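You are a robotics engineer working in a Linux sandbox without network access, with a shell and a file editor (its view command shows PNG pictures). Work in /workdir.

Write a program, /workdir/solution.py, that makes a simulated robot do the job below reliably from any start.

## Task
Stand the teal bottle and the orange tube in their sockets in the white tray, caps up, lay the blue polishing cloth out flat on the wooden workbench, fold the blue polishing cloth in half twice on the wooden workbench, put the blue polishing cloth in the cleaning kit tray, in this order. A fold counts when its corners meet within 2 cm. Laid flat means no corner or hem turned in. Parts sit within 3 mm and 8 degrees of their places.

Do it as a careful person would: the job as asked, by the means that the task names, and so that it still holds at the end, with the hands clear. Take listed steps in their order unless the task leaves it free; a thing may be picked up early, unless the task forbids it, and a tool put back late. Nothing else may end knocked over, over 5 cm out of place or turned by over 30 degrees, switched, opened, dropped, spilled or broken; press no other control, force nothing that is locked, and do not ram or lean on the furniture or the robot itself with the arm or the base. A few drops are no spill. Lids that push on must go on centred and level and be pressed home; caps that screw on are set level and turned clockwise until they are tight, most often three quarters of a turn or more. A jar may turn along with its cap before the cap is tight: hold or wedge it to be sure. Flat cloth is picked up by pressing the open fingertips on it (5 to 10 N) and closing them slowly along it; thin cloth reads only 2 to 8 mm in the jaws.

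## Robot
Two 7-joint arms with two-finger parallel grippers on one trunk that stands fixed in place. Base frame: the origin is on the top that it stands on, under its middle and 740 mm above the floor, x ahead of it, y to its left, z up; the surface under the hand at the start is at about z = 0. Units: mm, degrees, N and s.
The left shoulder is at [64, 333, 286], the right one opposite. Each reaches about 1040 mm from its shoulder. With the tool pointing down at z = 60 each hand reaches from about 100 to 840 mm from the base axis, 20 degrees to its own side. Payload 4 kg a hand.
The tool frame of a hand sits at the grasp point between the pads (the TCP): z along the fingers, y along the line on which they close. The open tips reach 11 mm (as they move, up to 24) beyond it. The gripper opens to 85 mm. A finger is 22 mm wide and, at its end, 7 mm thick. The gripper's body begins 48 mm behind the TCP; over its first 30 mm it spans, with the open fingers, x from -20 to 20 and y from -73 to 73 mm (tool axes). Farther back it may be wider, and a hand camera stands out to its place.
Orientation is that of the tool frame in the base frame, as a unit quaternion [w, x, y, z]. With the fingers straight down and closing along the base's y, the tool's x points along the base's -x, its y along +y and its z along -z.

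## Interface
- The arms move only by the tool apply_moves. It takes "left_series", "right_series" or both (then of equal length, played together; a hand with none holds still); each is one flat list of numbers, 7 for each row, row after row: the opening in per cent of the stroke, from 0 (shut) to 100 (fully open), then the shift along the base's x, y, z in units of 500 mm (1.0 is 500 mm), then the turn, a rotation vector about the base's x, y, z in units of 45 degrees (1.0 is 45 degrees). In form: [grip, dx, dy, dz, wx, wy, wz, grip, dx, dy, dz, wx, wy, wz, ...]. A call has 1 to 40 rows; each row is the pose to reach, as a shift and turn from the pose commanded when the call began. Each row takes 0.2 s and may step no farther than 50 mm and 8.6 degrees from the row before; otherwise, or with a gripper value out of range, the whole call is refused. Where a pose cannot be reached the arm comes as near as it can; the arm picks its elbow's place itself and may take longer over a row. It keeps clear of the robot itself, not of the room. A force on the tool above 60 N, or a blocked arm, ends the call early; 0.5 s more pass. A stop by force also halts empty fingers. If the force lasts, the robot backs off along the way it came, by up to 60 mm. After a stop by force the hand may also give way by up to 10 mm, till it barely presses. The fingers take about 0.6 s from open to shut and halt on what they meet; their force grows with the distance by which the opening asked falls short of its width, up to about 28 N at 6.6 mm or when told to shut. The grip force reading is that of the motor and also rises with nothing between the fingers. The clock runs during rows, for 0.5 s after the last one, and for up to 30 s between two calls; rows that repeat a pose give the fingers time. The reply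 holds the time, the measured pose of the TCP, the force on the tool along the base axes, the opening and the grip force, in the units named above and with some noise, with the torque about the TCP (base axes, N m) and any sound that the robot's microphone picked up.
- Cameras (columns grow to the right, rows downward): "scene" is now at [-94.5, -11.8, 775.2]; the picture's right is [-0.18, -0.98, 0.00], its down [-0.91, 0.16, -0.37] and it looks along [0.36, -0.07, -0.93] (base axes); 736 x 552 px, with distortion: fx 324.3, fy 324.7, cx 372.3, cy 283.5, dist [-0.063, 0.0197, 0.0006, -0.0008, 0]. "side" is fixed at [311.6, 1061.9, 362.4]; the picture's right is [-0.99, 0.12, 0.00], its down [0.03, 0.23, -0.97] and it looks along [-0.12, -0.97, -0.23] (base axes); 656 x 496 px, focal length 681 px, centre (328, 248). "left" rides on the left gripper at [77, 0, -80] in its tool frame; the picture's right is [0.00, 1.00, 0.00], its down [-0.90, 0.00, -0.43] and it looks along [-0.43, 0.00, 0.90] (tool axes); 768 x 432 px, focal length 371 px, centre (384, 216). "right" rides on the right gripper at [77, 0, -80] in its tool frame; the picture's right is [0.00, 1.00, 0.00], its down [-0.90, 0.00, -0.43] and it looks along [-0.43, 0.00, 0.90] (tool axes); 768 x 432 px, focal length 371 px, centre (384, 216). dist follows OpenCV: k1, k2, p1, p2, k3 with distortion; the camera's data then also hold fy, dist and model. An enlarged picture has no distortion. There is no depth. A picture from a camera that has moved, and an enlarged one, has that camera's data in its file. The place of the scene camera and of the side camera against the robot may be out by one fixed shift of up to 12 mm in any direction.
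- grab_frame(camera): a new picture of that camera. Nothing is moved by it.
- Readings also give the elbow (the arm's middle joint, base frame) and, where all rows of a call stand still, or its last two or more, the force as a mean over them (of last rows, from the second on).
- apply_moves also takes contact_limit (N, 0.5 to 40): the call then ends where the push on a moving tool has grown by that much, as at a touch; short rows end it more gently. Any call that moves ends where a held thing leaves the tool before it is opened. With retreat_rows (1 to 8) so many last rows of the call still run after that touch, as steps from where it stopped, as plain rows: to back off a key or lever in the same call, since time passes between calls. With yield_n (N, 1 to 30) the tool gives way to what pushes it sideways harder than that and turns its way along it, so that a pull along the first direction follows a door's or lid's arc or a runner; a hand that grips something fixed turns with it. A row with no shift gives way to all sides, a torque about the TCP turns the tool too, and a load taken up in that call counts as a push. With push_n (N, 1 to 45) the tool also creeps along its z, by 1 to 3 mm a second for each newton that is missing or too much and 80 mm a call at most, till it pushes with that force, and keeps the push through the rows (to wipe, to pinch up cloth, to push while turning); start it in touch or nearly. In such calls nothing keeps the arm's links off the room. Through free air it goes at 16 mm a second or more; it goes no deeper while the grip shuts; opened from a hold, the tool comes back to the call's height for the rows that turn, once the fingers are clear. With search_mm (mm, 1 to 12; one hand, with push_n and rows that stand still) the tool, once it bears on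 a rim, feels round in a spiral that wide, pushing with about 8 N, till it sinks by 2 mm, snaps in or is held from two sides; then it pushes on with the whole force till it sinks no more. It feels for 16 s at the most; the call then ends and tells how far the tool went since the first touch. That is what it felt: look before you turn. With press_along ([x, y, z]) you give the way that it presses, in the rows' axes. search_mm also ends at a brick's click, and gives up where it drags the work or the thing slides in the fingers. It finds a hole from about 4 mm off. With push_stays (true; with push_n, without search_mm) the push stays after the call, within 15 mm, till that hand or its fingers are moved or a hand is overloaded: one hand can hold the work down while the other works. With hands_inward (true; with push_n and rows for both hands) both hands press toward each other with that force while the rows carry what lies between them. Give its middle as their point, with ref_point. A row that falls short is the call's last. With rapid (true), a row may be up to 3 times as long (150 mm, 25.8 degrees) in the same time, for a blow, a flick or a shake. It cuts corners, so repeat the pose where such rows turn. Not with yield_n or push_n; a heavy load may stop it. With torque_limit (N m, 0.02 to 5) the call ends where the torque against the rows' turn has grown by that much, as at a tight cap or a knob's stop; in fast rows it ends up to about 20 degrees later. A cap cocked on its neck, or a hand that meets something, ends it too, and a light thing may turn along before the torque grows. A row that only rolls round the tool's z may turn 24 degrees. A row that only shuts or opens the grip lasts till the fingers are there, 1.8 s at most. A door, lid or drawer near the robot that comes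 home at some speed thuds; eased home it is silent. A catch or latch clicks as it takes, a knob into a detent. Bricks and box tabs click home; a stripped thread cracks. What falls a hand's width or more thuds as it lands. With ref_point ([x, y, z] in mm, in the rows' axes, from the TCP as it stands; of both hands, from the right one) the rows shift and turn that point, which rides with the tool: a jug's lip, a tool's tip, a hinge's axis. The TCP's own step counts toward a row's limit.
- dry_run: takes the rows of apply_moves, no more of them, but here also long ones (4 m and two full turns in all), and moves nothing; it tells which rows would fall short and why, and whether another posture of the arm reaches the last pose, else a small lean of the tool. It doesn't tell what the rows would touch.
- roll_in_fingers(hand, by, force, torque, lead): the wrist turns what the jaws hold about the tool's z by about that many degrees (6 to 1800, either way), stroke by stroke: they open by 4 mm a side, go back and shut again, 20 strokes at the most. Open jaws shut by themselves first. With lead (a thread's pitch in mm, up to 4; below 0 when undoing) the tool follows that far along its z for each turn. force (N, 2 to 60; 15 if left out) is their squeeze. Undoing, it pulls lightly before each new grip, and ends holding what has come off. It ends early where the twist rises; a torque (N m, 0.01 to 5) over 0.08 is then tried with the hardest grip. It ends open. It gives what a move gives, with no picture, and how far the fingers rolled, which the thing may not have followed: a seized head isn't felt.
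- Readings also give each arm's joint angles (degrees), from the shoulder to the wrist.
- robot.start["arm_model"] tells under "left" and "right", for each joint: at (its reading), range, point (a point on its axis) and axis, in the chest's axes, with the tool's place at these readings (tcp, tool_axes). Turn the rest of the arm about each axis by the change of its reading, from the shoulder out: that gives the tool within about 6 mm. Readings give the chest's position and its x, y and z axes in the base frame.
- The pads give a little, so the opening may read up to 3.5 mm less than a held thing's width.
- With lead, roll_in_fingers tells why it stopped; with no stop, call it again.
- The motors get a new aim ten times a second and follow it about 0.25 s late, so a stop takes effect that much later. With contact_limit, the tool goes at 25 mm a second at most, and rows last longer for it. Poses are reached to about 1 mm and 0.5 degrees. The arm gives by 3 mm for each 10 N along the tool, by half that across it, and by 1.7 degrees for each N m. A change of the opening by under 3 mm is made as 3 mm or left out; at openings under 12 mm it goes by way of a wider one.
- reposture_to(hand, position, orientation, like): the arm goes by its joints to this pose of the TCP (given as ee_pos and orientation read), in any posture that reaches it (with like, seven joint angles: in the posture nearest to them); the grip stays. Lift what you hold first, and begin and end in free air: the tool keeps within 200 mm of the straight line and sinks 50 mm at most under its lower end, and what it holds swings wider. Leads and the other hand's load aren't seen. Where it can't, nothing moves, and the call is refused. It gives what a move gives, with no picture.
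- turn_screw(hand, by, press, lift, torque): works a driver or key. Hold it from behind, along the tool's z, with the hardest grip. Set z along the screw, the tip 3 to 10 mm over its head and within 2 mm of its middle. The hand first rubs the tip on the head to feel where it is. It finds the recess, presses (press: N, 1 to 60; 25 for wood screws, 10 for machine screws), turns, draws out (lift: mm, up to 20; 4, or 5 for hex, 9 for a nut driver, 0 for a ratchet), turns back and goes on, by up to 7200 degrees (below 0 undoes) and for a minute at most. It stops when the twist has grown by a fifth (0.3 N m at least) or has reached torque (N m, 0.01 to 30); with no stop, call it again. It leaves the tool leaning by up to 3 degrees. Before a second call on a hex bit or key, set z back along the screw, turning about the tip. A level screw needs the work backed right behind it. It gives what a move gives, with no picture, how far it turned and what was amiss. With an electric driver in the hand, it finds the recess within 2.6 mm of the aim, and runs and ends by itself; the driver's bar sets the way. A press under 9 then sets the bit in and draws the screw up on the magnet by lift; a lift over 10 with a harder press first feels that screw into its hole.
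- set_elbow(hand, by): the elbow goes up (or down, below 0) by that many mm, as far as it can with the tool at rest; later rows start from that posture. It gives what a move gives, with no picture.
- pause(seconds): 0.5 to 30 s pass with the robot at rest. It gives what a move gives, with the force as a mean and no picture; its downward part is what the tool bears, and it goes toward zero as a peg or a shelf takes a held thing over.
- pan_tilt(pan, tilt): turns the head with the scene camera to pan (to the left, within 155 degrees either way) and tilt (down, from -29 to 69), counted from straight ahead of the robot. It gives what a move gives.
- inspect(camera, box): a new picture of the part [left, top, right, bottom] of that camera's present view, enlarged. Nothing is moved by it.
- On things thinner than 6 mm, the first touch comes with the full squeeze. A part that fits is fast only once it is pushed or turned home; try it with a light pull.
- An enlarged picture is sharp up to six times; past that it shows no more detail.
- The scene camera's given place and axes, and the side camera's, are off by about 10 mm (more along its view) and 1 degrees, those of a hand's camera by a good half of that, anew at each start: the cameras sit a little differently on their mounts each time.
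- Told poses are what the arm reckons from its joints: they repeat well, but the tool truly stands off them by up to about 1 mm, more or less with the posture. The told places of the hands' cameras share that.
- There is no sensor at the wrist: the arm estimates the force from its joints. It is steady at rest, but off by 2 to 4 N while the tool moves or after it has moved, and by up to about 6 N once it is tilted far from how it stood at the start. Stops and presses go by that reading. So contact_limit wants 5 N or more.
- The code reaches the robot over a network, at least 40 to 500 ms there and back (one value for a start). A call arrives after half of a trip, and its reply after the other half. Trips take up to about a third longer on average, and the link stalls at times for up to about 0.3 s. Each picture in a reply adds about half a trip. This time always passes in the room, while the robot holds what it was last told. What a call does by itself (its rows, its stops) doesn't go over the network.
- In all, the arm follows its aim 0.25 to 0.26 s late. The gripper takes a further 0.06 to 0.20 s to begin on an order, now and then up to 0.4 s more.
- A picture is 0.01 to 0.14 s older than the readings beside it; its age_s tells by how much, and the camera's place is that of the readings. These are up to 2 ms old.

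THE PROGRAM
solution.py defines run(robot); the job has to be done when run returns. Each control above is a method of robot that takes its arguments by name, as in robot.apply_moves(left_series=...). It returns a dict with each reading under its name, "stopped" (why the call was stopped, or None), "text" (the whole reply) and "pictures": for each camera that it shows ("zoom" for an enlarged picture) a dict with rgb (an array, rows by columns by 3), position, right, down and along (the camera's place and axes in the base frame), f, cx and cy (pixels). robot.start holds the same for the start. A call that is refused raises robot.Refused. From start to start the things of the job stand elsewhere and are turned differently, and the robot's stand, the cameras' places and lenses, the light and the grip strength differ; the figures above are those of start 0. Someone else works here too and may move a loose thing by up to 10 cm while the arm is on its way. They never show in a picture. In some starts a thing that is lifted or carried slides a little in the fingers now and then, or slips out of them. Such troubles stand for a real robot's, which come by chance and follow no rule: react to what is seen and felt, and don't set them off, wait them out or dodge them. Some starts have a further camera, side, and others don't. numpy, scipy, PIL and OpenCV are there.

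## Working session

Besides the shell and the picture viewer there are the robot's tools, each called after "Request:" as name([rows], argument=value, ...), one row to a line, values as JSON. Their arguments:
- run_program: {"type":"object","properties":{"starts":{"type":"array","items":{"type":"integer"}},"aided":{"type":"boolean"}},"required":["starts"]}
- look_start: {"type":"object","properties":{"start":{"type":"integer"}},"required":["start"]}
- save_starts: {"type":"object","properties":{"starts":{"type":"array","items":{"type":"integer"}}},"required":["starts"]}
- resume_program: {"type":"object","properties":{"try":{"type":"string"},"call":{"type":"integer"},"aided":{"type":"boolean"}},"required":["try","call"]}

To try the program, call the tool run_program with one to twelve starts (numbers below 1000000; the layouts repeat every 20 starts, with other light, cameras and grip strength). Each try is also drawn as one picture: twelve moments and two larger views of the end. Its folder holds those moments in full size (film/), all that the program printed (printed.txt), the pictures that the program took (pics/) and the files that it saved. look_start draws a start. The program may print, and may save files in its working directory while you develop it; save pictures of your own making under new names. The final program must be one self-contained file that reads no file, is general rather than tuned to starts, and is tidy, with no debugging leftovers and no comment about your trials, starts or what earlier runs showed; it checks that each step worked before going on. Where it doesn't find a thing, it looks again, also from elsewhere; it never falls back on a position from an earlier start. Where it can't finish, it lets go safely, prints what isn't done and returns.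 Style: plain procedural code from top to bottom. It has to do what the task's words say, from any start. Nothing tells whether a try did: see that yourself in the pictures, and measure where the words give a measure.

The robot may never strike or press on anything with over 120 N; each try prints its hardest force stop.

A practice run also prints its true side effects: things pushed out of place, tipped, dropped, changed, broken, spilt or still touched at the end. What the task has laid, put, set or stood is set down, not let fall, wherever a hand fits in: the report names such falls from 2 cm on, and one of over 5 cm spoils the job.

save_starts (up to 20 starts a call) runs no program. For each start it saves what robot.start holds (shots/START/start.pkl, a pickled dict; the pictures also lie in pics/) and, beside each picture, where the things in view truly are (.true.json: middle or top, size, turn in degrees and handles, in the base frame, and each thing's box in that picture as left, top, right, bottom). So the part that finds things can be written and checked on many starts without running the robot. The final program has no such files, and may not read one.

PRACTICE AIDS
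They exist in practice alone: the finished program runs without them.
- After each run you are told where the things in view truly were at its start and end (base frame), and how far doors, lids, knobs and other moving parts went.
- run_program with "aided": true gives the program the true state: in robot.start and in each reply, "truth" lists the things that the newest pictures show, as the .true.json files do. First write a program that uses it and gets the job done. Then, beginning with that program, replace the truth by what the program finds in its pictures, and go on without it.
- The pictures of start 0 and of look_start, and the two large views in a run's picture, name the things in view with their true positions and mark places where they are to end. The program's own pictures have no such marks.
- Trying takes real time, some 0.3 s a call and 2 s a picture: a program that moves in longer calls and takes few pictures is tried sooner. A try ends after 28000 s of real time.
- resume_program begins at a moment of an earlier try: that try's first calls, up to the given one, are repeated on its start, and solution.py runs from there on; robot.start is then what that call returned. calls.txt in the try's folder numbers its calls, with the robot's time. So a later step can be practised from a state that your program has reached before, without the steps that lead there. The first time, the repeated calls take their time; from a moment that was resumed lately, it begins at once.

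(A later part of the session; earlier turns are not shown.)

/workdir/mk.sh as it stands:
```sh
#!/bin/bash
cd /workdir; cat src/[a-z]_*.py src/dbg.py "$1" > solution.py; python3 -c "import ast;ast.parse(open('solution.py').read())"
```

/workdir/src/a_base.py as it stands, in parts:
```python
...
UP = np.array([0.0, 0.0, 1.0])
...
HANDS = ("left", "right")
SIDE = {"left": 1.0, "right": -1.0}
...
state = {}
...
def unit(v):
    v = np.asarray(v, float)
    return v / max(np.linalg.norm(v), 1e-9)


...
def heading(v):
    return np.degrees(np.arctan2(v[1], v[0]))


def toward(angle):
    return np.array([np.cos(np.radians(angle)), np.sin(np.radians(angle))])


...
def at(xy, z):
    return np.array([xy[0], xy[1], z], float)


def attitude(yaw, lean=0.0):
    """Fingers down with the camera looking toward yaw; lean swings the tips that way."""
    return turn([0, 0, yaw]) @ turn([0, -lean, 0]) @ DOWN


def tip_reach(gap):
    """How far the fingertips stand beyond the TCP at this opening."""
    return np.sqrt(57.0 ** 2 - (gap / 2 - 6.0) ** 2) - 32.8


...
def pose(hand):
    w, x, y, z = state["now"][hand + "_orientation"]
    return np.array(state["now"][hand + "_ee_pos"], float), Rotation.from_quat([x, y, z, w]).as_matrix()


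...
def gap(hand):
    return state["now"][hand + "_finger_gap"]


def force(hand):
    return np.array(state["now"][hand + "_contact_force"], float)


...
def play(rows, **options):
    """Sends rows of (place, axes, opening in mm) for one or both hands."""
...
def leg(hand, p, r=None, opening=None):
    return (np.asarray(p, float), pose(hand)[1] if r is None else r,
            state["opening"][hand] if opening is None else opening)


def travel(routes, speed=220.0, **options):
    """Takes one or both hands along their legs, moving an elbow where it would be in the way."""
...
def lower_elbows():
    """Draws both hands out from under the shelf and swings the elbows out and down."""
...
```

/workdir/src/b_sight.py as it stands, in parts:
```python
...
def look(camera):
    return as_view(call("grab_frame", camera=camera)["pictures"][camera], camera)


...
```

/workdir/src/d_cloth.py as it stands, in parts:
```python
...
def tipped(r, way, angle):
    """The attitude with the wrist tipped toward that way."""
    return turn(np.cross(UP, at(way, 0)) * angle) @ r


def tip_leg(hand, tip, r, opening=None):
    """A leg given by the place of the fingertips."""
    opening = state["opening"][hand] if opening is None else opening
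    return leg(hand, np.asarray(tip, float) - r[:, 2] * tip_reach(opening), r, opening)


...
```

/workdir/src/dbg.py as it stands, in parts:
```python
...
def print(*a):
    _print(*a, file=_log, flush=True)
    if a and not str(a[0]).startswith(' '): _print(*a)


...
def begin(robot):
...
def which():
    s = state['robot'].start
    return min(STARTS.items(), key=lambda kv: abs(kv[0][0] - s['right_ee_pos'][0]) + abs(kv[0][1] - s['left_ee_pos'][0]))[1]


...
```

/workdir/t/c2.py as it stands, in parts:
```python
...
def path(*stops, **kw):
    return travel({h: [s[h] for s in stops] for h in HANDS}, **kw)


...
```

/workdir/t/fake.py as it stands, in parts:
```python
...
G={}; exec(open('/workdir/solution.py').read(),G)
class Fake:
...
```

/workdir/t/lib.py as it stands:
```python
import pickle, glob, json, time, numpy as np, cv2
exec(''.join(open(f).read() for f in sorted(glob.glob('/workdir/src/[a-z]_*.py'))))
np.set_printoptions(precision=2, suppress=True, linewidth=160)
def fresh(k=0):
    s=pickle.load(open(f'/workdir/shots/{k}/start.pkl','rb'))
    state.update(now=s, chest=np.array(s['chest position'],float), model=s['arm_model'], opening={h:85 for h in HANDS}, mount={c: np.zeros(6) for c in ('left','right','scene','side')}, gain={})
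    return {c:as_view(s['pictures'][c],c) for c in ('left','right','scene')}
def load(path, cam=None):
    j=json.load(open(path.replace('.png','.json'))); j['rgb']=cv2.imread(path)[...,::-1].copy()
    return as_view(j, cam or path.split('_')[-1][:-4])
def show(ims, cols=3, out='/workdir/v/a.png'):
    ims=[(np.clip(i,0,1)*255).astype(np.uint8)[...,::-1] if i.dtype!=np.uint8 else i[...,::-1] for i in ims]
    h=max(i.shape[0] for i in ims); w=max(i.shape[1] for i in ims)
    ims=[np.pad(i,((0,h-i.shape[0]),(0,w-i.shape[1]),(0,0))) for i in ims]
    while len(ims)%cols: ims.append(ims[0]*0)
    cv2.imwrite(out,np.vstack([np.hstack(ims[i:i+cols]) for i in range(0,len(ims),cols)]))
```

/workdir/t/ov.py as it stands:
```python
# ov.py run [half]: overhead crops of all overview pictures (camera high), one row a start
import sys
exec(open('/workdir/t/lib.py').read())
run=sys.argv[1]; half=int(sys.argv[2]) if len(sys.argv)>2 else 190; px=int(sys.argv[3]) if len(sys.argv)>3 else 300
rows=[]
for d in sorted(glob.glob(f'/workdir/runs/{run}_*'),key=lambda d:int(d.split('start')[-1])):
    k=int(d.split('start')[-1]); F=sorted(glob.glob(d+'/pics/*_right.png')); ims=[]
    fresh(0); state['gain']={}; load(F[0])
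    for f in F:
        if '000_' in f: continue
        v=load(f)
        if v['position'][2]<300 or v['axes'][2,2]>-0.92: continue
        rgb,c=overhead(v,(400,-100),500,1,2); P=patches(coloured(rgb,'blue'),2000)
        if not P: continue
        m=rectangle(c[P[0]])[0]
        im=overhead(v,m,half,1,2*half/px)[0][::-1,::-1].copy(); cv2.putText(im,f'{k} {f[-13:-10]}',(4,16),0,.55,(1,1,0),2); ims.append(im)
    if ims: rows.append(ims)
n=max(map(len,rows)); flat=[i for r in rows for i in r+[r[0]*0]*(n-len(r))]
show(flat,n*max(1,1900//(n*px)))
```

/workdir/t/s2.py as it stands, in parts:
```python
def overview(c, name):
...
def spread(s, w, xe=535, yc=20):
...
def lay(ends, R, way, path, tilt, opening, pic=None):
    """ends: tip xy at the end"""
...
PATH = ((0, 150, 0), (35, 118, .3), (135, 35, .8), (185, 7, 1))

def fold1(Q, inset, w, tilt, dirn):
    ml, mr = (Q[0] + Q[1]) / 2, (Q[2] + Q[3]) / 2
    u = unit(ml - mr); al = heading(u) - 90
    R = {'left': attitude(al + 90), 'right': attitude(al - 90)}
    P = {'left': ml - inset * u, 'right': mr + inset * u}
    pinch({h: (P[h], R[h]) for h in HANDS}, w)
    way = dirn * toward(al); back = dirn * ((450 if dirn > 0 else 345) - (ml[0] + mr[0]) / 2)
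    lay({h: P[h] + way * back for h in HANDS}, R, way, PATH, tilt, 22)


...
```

View /workdir/v/a.png

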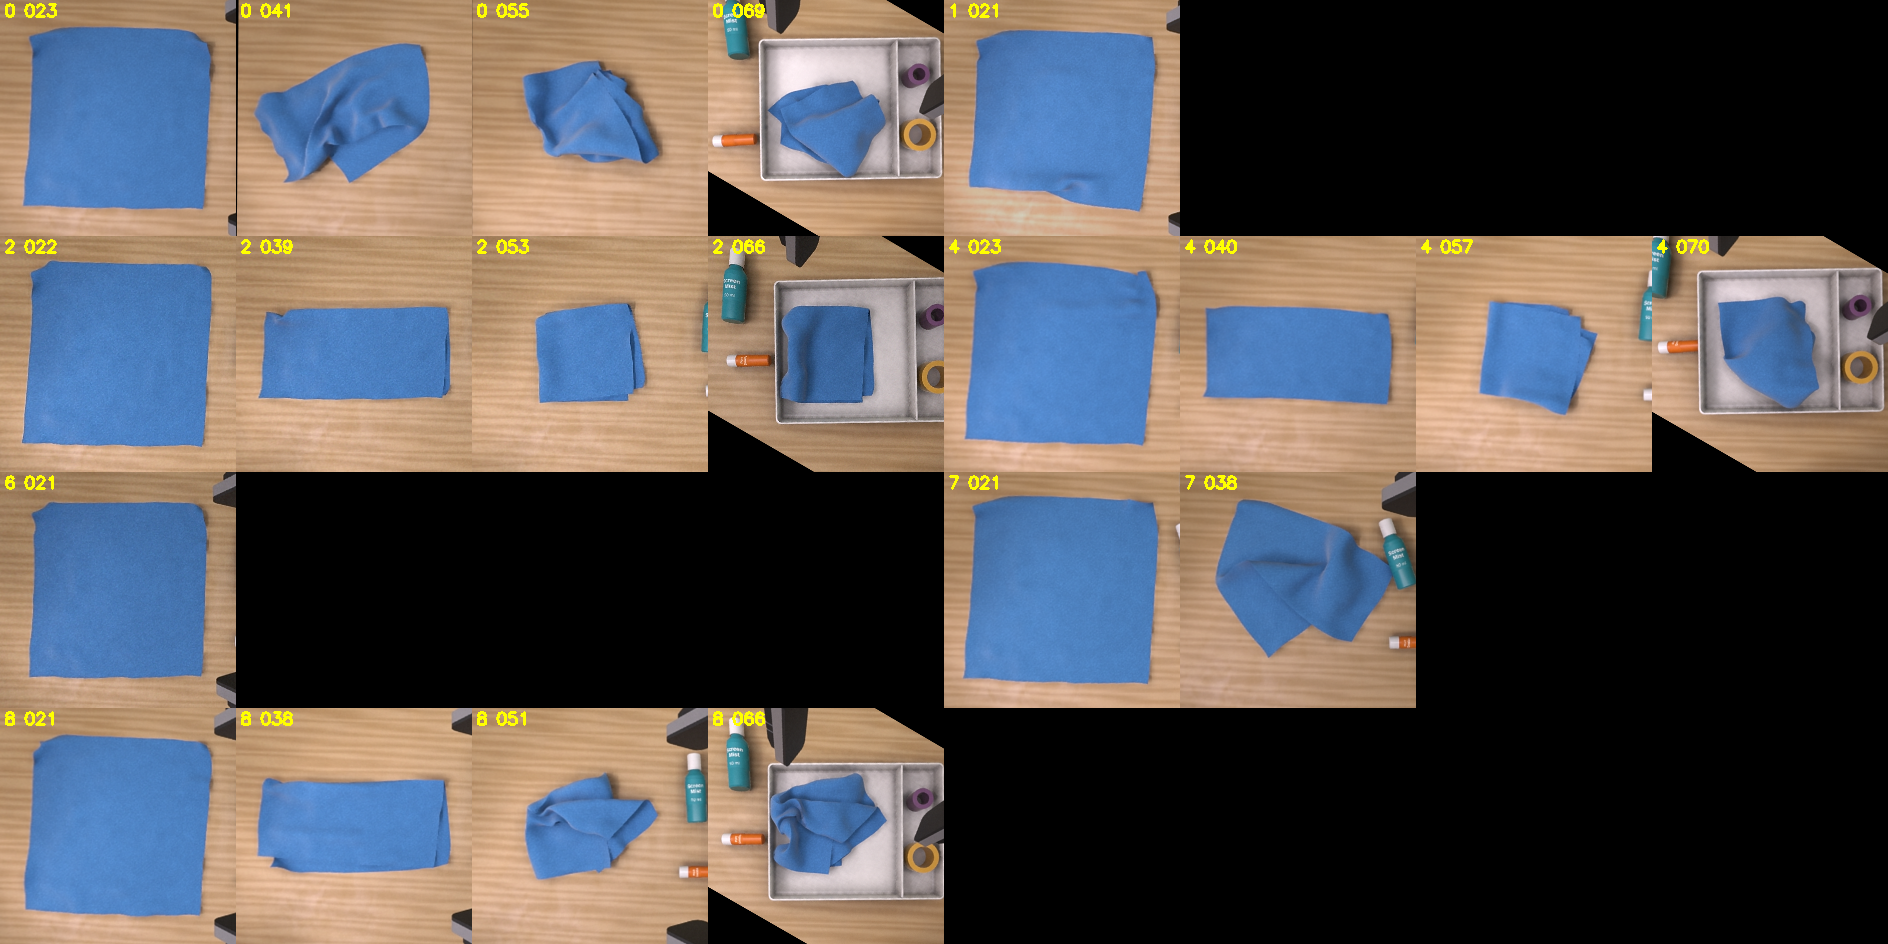

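```bash
cd /workdir && for k in 0 2 5 7; do echo == $k; grep -v TRUTH runs/016_start$k/log.txt | sed -n '7,60p' | grep -A2 -E "g(3[0-9]|4[0-9]|5[0-9]|6[0-9]|7[0-9])\.[0-9] F" | cut -c1-150 | grep -v "^--" | head -16; done; python3 - <<'EOF'
import cv2,glob,numpy as np
ims=[]
for k in (0,2,4,8):
    F=[f for f in sorted(glob.glob(f'/workdir/runs/016_start{k}/pics/*side.png')) if '000_' not in f]
    ims.append(np.hstack([cv2.resize(cv2.imread(f)[120:400,130:450],None,fx=1.4,fy=1.4) for f in F[:2]]))
cv2.imwrite('/workdir/v/a.png',np.vstack([np.hstack(ims[:2]),np.hstack(ims[2:])]))
EOF
```

```text
== 0
  t28 l p[420 165  27] g50.3 F[1 0 1] el389 r p[384 -61  27] g50.0 F[1 2 3] el430 
  t37 l p[420 166  25] g2.7 F[-1 -1  5] el389 r p[385 -60  25] g2.4 F[0 3 7] el431 
  t40 l p[239 141 298] g2.4 F[1 0 0] el494 r p[ 238 -102  297] g2.4 F[1 0 0] el459 
  t60 l p[424 158  28] g40.5 F[ 1 -1  1] el501 r p[ 419 -103   29] g40.8 F[0 3 3] el486 
  t68 l p[424 157  25] g2.4 F[-2  0  8] el500 r p[ 419 -103   25] g0.0 F[0 1 6] el485 
  elbow left -50 10 10
  t91 r p[444  70  25] g60.5 F[2 3 0] el311 
  t95 r p[444  71  26] g10.9 F[0 1 6] el314 
pinch2 [10.9]
  t115 r p[479  96 124] g56.4 F[0 1 2] el404 
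  t117 r p[491 135  26] g56.4 F[-1  2  2] el350 
  t121 r p[493 135  26] g2.0 F[ 1 -1  7] el350 
pinch3 [2.0]
== 2
  t31 l p[427 173  28] g50.4 F[1 0 0] el387 r p[384 -71  27] g49.9 F[-1  1  2] el429 
  t34 l p[427 172  25] g1.7 F[ 2 -1  6] el387 r p[386 -70  25] g1.7 F[-1  2  6] el428 
  t38 l p[239 149 297] g1.7 F[-1  2 -1] el492 r p[ 238 -109  297] g1.7 F[ 0  1 -1] el461 
  t54 l p[419 163  29] g32.4 F[ 1 -1  0] el506 r p[415 -98  29] g32.4 F[-1  1  0] el486 
  t61 l p[420 162  26] g1.9 F[2 0 6] el506 r p[414 -98  25] g2.4 F[-1  0  6] el484 
  elbow left -100 11 11
  t80 r p[410  35  22] g70.3 F[-1  1  2] el314 
  t87 r p[411  35  25] g2.4 F[-1  0 10] el318 
pinch2 [2.4]
  t104 r p[391  63  24] g60.5 F[0 0 3] el415 
  t108 r p[392  63  26] g4.1 F[-1 -1  8] el417 
pinch3 [4.1]
== 5
  t29 l p[422 168  28] g46.5 F[0 1 2] el389 r p[384 -64  28] g45.9 F[0 2 4] el430 
  t33 l p[422 168  24] g0.3 F[-1  1  6] el386 r p[384 -65  25] g0.0 F[2 2 6] el429 
  t34 l p[422 168  88] g0.8 F[-1  0  0] el429 r p[384 -65  89] g0.0 F[0 0 0] el469 stopped in row 3 (left hand): the held thing left the tool; the com
== 7
  t23 l p[422 168  26] g50.4 F[ 1 -1  2] el389 r p[384 -64  27] g50.0 F[ 0  1 -1] el431 
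  t32 l p[422 167  25] g2.3 F[1 0 5] el390 r p[384 -63  25] g2.3 F[0 2 6] el430 
  t35 l p[239 144 297] g2.3 F[0 0 0] el492 r p[ 239 -104  296] g2.1 F[ 1 -2 -2] el465 
  t52 l p[426 158  29] g32.3 F[1 0 1] el502 r p[ 419 -112   29] g31.9 F[-1  0  0] el490 
  t59 l p[426 157  25] g0.0 F[ 0 -1  6] el500 r p[ 419 -111   25] g2.3 F[0 1 4] el490 
  elbow left -50 10 10
  t80 l p[518 -75  29] g50.0 F[0 0 2] el405 r p[354  11  28] g50.0 F[-1  2  0] el350 
  t89 l p[518 -74  26] g0.8 F[0 0 6] el404 r p[356  12  26] g2.3 F[-1  3  6] el350 
pinch2 [0.8, 2.3]
```

View /workdir/v/a.png

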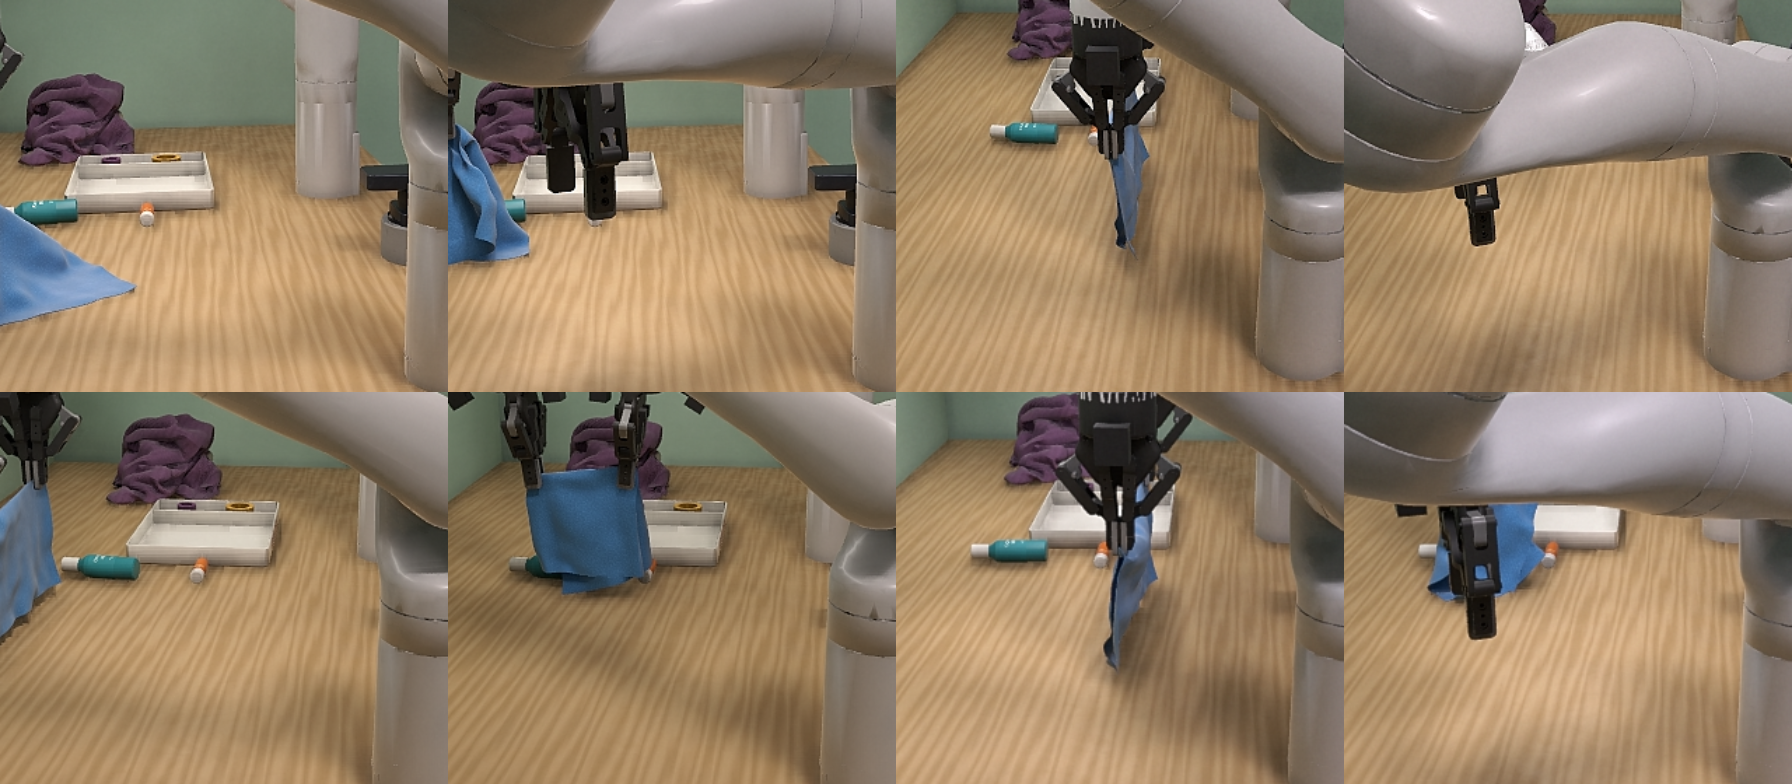

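```bash
cd /workdir
python3 - <<'EOF'
s=open('/workdir/t/s2.py').read()
s=s[:s.index("def fold1(")]+'''
def closing(h, w, mode):
    p, r = pose(h)
    if mode == 'smooth':
        return [(p - r[:, 2] * (tip_reach(o) - tip_reach(w)), r, o) for o in list(np.linspace(w, 12, int((w - 12) / 3.2) + 1))[1:] + [0]] + [(p - r[:, 2] * (tip_reach(0) - tip_reach(w)), r, 0)] * 2
    if mode == 'fast': return [(p, r, 0)] * 2
    return [(p, r, o) for o in list(np.linspace(w, 12, int((w - 12) / 10) + 1))[1:] + [0] * 2]


def tq(h): return np.array(state['now'][h + '_wrist_torque'])


def study(P, R, way, w, push, mode, tilt, undo=True):
    C0 = state['true'].copy()
    R = {h: tipped(R[h], way, tilt) for h in P}
    travel({h: [tip_leg(h, at(P[h], 30), R[h], w), tip_leg(h, at(P[h], 6 + 11 * abs(R[h][2, 0])), R[h], w)] for h in P})
    T0 = {h: tq(h) for h in P}; F0 = {h: force(h) for h in P}; t0 = state['now']['time']
    play({h: [(pose(h)[0], R[h], w)] * 5 for h in P}, push_n=push)
    side = np.cross(UP, at(way, 0))
    info = {h: 'tilt %.2f tq %.2f F %.1f/%.1f z%.1f' % (-np.degrees(pose(h)[1][:2, 2] @ way), (tq(h) - T0[h]) @ side, force(h)[2], F0[h][2], pose(h)[0][2] - tip_reach(w)) for h in P}
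    play({h: closing(h, w, mode) for h in P}, push_n=push)
    for h in P: info[h] += ' gap %.1f' % gap(h)
    look('right'); D = state['true'] - C0
    print('S', w, push, mode, tilt, 'dt%.0f' % (state['now']['time'] - t0), 'along', np.round(D[:, :2] @ way).astype(int), 'lat', np.round(D @ side).astype(int), '|', ' | '.join(h[0] + ' ' + info[h] for h in P))
    good = all(gap(h) > 1.3 for h in P)
    if undo or not good:
        play({h: [(*pose(h), o) for o in (12, w * .6, w + 2)] for h in P}, push_n=5)
        travel({h: [tip_leg(h, at(P[h], 30), R[h], w)] for h in P})
        look('right')
    return good


def one(par, undo=True):
    C = state['true'][:, :2]
    way = unit(unit(C[3] - C[0]) + unit(C[2] - C[1]) + 4 * toward(heading(C[0] - C[1]) - 90)); al = heading(way); u = toward(al + 90)
    R = {'left': attitude(al + 90), 'right': attitude(al - 90)}
    P = {'left': C[0] + 144 * way - 14 * u, 'right': C[1] + 144 * way + 14 * u}
    if not study(P, R, way, *par, undo=undo): return False
    if not undo: lay({h: P[h] + way * (455 - (P['left'][0] + P['right'][0]) / 2) for h in HANDS}, R, way, PATH, 15, 22)
    return True


def two(par, both):
    C = state['true'][:, :2]
    way = unit(C[0] + C[3] - C[1] - C[2]); al = heading(way) - 90; n = toward(al)
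    if both:
        R = {'right': attitude(al, 6), 'left': attitude(al + 180, 6)}
        P = {'left': C.mean(0) + 126 * n, 'right': C.mean(0) + 16 * n}
    else:
        R = {'right': attitude(al)}; P = {'right': C.mean(0) + 50 * n}
    study(P, R, way, *par)


ONE = [(40, 6, 'step', 0), (40, 10, 'smooth', 0), (40, 10, 'step', .8), (30, 10, 'smooth', 0), (50, 6, 'smooth', 0),
       (40, 14, 'smooth', 0), (40, 6, 'smooth', 0), (50, 10, 'step', 0), (40, 10, 'fast', 0), (40, 10, 'smooth', -.8)]
TWO = [(50, 10, 'smooth', 0), (40, 10, 'smooth', 0), (64, 10, 'smooth', 0), (50, 6, 'smooth', 0), (50, 15, 'smooth', 0), (50, 10, 'step', 0), (40, 6, 'step', 0), (50, 10, 'fast', 0)]
SPREAD = {0: (8, 50), 1: (5, 50), 2: (2, 50), 4: (8, 54), 5: (10, 52), 6: (5, 54), 7: (2, 54), 8: (8, 50)}


def run(robot):
    begin(robot)
    k = which(); i = list(SPREAD).index(k)
    print('SPREAD', SPREAD[k])
    lower_elbows()
    try:
        spread(*SPREAD[k])
        overview((420, 20), 'flat')
        travel({h: [leg(h, [420, 20 + SIDE[h] * 150, 120], attitude(SIDE[h] * 90), 40)] for h in HANDS})
        for j in range(4): one(ONE[(4 * i + j) % 10])
        if not any(one((44, 10, 'smooth', 0), False) for _ in range(2)): return
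        overview((390, 20), 'fold1')
        both = i % 4 != 3
        travel({'left': [leg('left', [450, 250, 150], attitude(150))], 'right': [leg('right', [330, -100, 170], attitude(-20))]})
        for j in range(3): two(TWO[(3 * i + j) % 8], both)
    except Trouble as e:
        print('TROUBLE', e)
'''
open('/workdir/t/s3.py','w').write(s)
EOF
./mk.sh t/s3.py; cat > t/fake3.py <<'EOF'
import sys; sys.path.insert(0,'/workdir/t')
from fake import *
def sq(x0,x1,y0,y1): return np.array([[x1,y1],[x0,y1],[x0,y0],[x1,y0]],float)
Qs=[sq(280,570,-125,165),sq(312,457,-125,165),sq(312,457,-80,65)]
Ts=[[[280,165,0],[280,-125,0],[570,-125,0],[570,165,0]],[[315,165,0],[315,-125,0],[315,-125,0],[315,165,0]],[[315,-80,0]]*4]
G['see_cloth']=lambda v:0
f=Fake(int(sys.argv[1]),[[[296,162,13],[351,89,1],[385,-76,1],[431,176,1]]]*2)
def quad(o):
    f.truths=[Ts.pop(0)]; G['state']['true']=np.array(f.truths[0],float); return Qs.pop(0)
G['quadrilateral']=quad
G['state']['shift']=0
G['run'](f)
EOF
cd /tmp; for k in 0 4; do python3 /workdir/t/fake3.py $k | cut -c1-170; tail -1 log.txt; done
```

```text
SPREAD (8, 50)
spread [2.3, 2.3]
flat t42 [[280, 165, 0], [280, -125, 0], [570, -125, 0], [570, 165, 0]] sides [290, 290, 290, 290] 
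S 40 6 step 0 dt3 along [0 0 0 0] lat [0 0 0 0] | l tilt -0.00 tq 0.00 F 0.0/0.0 z6.0 gap 2.3 | r tilt -0.00 tq 0.00 F 0.0/0.0 z6.0 gap 2.3
S 40 10 smooth 0 dt5 along [0 0 0 0] lat [0 0 0 0] | l tilt -0.00 tq 0.00 F 0.0/0.0 z6.0 gap 2.3 | r tilt -0.00 tq 0.00 F 0.0/0.0 z6.0 gap 2.3
S 40 10 step 0.8 dt3 along [0 0 0 0] lat [0 0 0 0] | l tilt 0.80 tq 0.00 F 0.0/0.0 z6.0 gap 2.3 | r tilt 0.80 tq 0.00 F 0.0/0.0 z6.0 gap 2.3
S 30 10 smooth 0 dt4 along [0 0 0 0] lat [0 0 0 0] | l tilt -0.00 tq 0.00 F 0.0/0.0 z6.0 gap 2.3 | r tilt -0.00 tq 0.00 F 0.0/0.0 z6.0 gap 2.3
S 44 10 smooth 0 dt5 along [0 0 0 0] lat [0 0 0 0] | l tilt -0.00 tq 0.00 F 0.0/0.0 z6.0 gap 2.3 | r tilt -0.00 tq 0.00 F 0.0/0.0 z6.0 gap 2.3
hang [2.3, 2.3]
fold1 t101 [[315, 165, 0], [315, -125, 0], [315, -125, 0], [315, 165, 0]] sides [290, 145, 290, 145] (0, 0)
S 50 10 smooth 0 dt5 along [0 0 0 0] lat [0 0 0 0] | l tilt -0.00 tq 0.00 F 0.0/0.0 z7.0 gap 2.3 | r tilt 0.00 tq 0.00 F 0.0/0.0 z7.0 gap 2.3
S 40 10 smooth 0 dt5 along [0 0 0 0] lat [0 0 0 0] | l tilt -0.00 tq 0.00 F 0.0/0.0 z7.0 gap 2.3 | r tilt 0.00 tq 0.00 F 0.0/0.0 z7.0 gap 2.3
S 64 10 smooth 0 dt6 along [0 0 0 0] lat [0 0 0 0] | l tilt -0.00 tq 0.00 F 0.0/0.0 z7.1 gap 2.3 | r tilt 0.00 tq 0.00 F 0.0/0.0 z7.1 gap 2.3
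  TRUTH [[315, 165, 0], [315, -125, 0], [315, -125, 0], [315, 165, 0]] open 0 top 0
SPREAD (8, 54)
spread [2.3, 2.3]
flat t42 [[280, 165, 0], [280, -125, 0], [570, -125, 0], [570, 165, 0]] sides [290, 290, 290, 290] 
S 40 10 step 0.8 dt3 along [0 0 0 0] lat [0 0 0 0] | l tilt 0.80 tq 0.00 F 0.0/0.0 z6.0 gap 2.3 | r tilt 0.80 tq 0.00 F 0.0/0.0 z6.0 gap 2.3
S 30 10 smooth 0 dt4 along [0 0 0 0] lat [0 0 0 0] | l tilt -0.00 tq 0.00 F 0.0/0.0 z6.0 gap 2.3 | r tilt -0.00 tq 0.00 F 0.0/0.0 z6.0 gap 2.3
S 50 6 smooth 0 dt5 along [0 0 0 0] lat [0 0 0 0] | l tilt -0.00 tq 0.00 F 0.0/0.0 z6.0 gap 2.3 | r tilt -0.00 tq 0.00 F 0.0/0.0 z6.0 gap 2.3
S 40 14 smooth 0 dt5 along [0 0 0 0] lat [0 0 0 0] | l tilt -0.00 tq 0.00 F 0.0/0.0 z6.0 gap 2.3 | r tilt -0.00 tq 0.00 F 0.0/0.0 z6.0 gap 2.3
S 44 10 smooth 0 dt5 along [0 0 0 0] lat [0 0 0 0] | l tilt -0.00 tq 0.00 F 0.0/0.0 z6.0 gap 2.3 | r tilt -0.00 tq 0.00 F 0.0/0.0 z6.0 gap 2.3
hang [2.3, 2.3]
fold1 t103 [[315, 165, 0], [315, -125, 0], [315, -125, 0], [315, 165, 0]] sides [290, 145, 290, 145] (0, 0)
S 40 10 smooth 0 dt5 along [0 0 0 0] lat [0 0 0 0] | r tilt 0.00 tq 0.00 F 0.0/0.0 z6.0 gap 2.3
S 64 10 smooth 0 dt6 along [0 0 0 0] lat [0 0 0 0] | r tilt 0.00 tq 0.00 F 0.0/0.0 z6.0 gap 2.3
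S 50 6 smooth 0 dt5 along [0 0 0 0] lat [0 0 0 0] | r tilt 0.00 tq 0.00 F 0.0/0.0 z6.0 gap 2.3
  TRUTH [[315, 165, 0], [315, -125, 0], [315, -125, 0], [315, 165, 0]] open 0 top 0
```

```bash
cd /workdir && ls && cat mk.sh && wc -l src/*.py t/*.py
```

```text
kin.py
last.sh
mk.sh
mont.py
pics
runs
shots
solution.py
src
start0
t
v
#!/bin/bash
cd /workdir; cat src/[a-z]_*.py src/dbg.py "$1" > solution.py; python3 -c "import ast;ast.parse(open('solution.py').read())"
  306 src/a_base.py
  186 src/b_sight.py
   95 src/c_parts.py
   50 src/d_cloth.py
   46 src/dbg.py
   25 t/c1.py
   22 t/c2.py
   27 t/c3.py
   68 t/c4.py
   87 t/c5.py
   98 t/c6.py
   82 t/chain.py
   18 t/col.py
   32 t/common.py
   30 t/fake.py
    7 t/fake2.py
   12 t/fake3.py
   17 t/k1.py
   16 t/lib.py
   19 t/ov.py
   10 t/p1.py
   12 t/p2.py
   43 t/plan0.py
   20 t/r1.py
   15 t/r2.py
   41 t/s1.py
  107 t/s2.py
  123 t/s3.py
   14 t/sim.py
   20 t/v1.py
 1648 total
```

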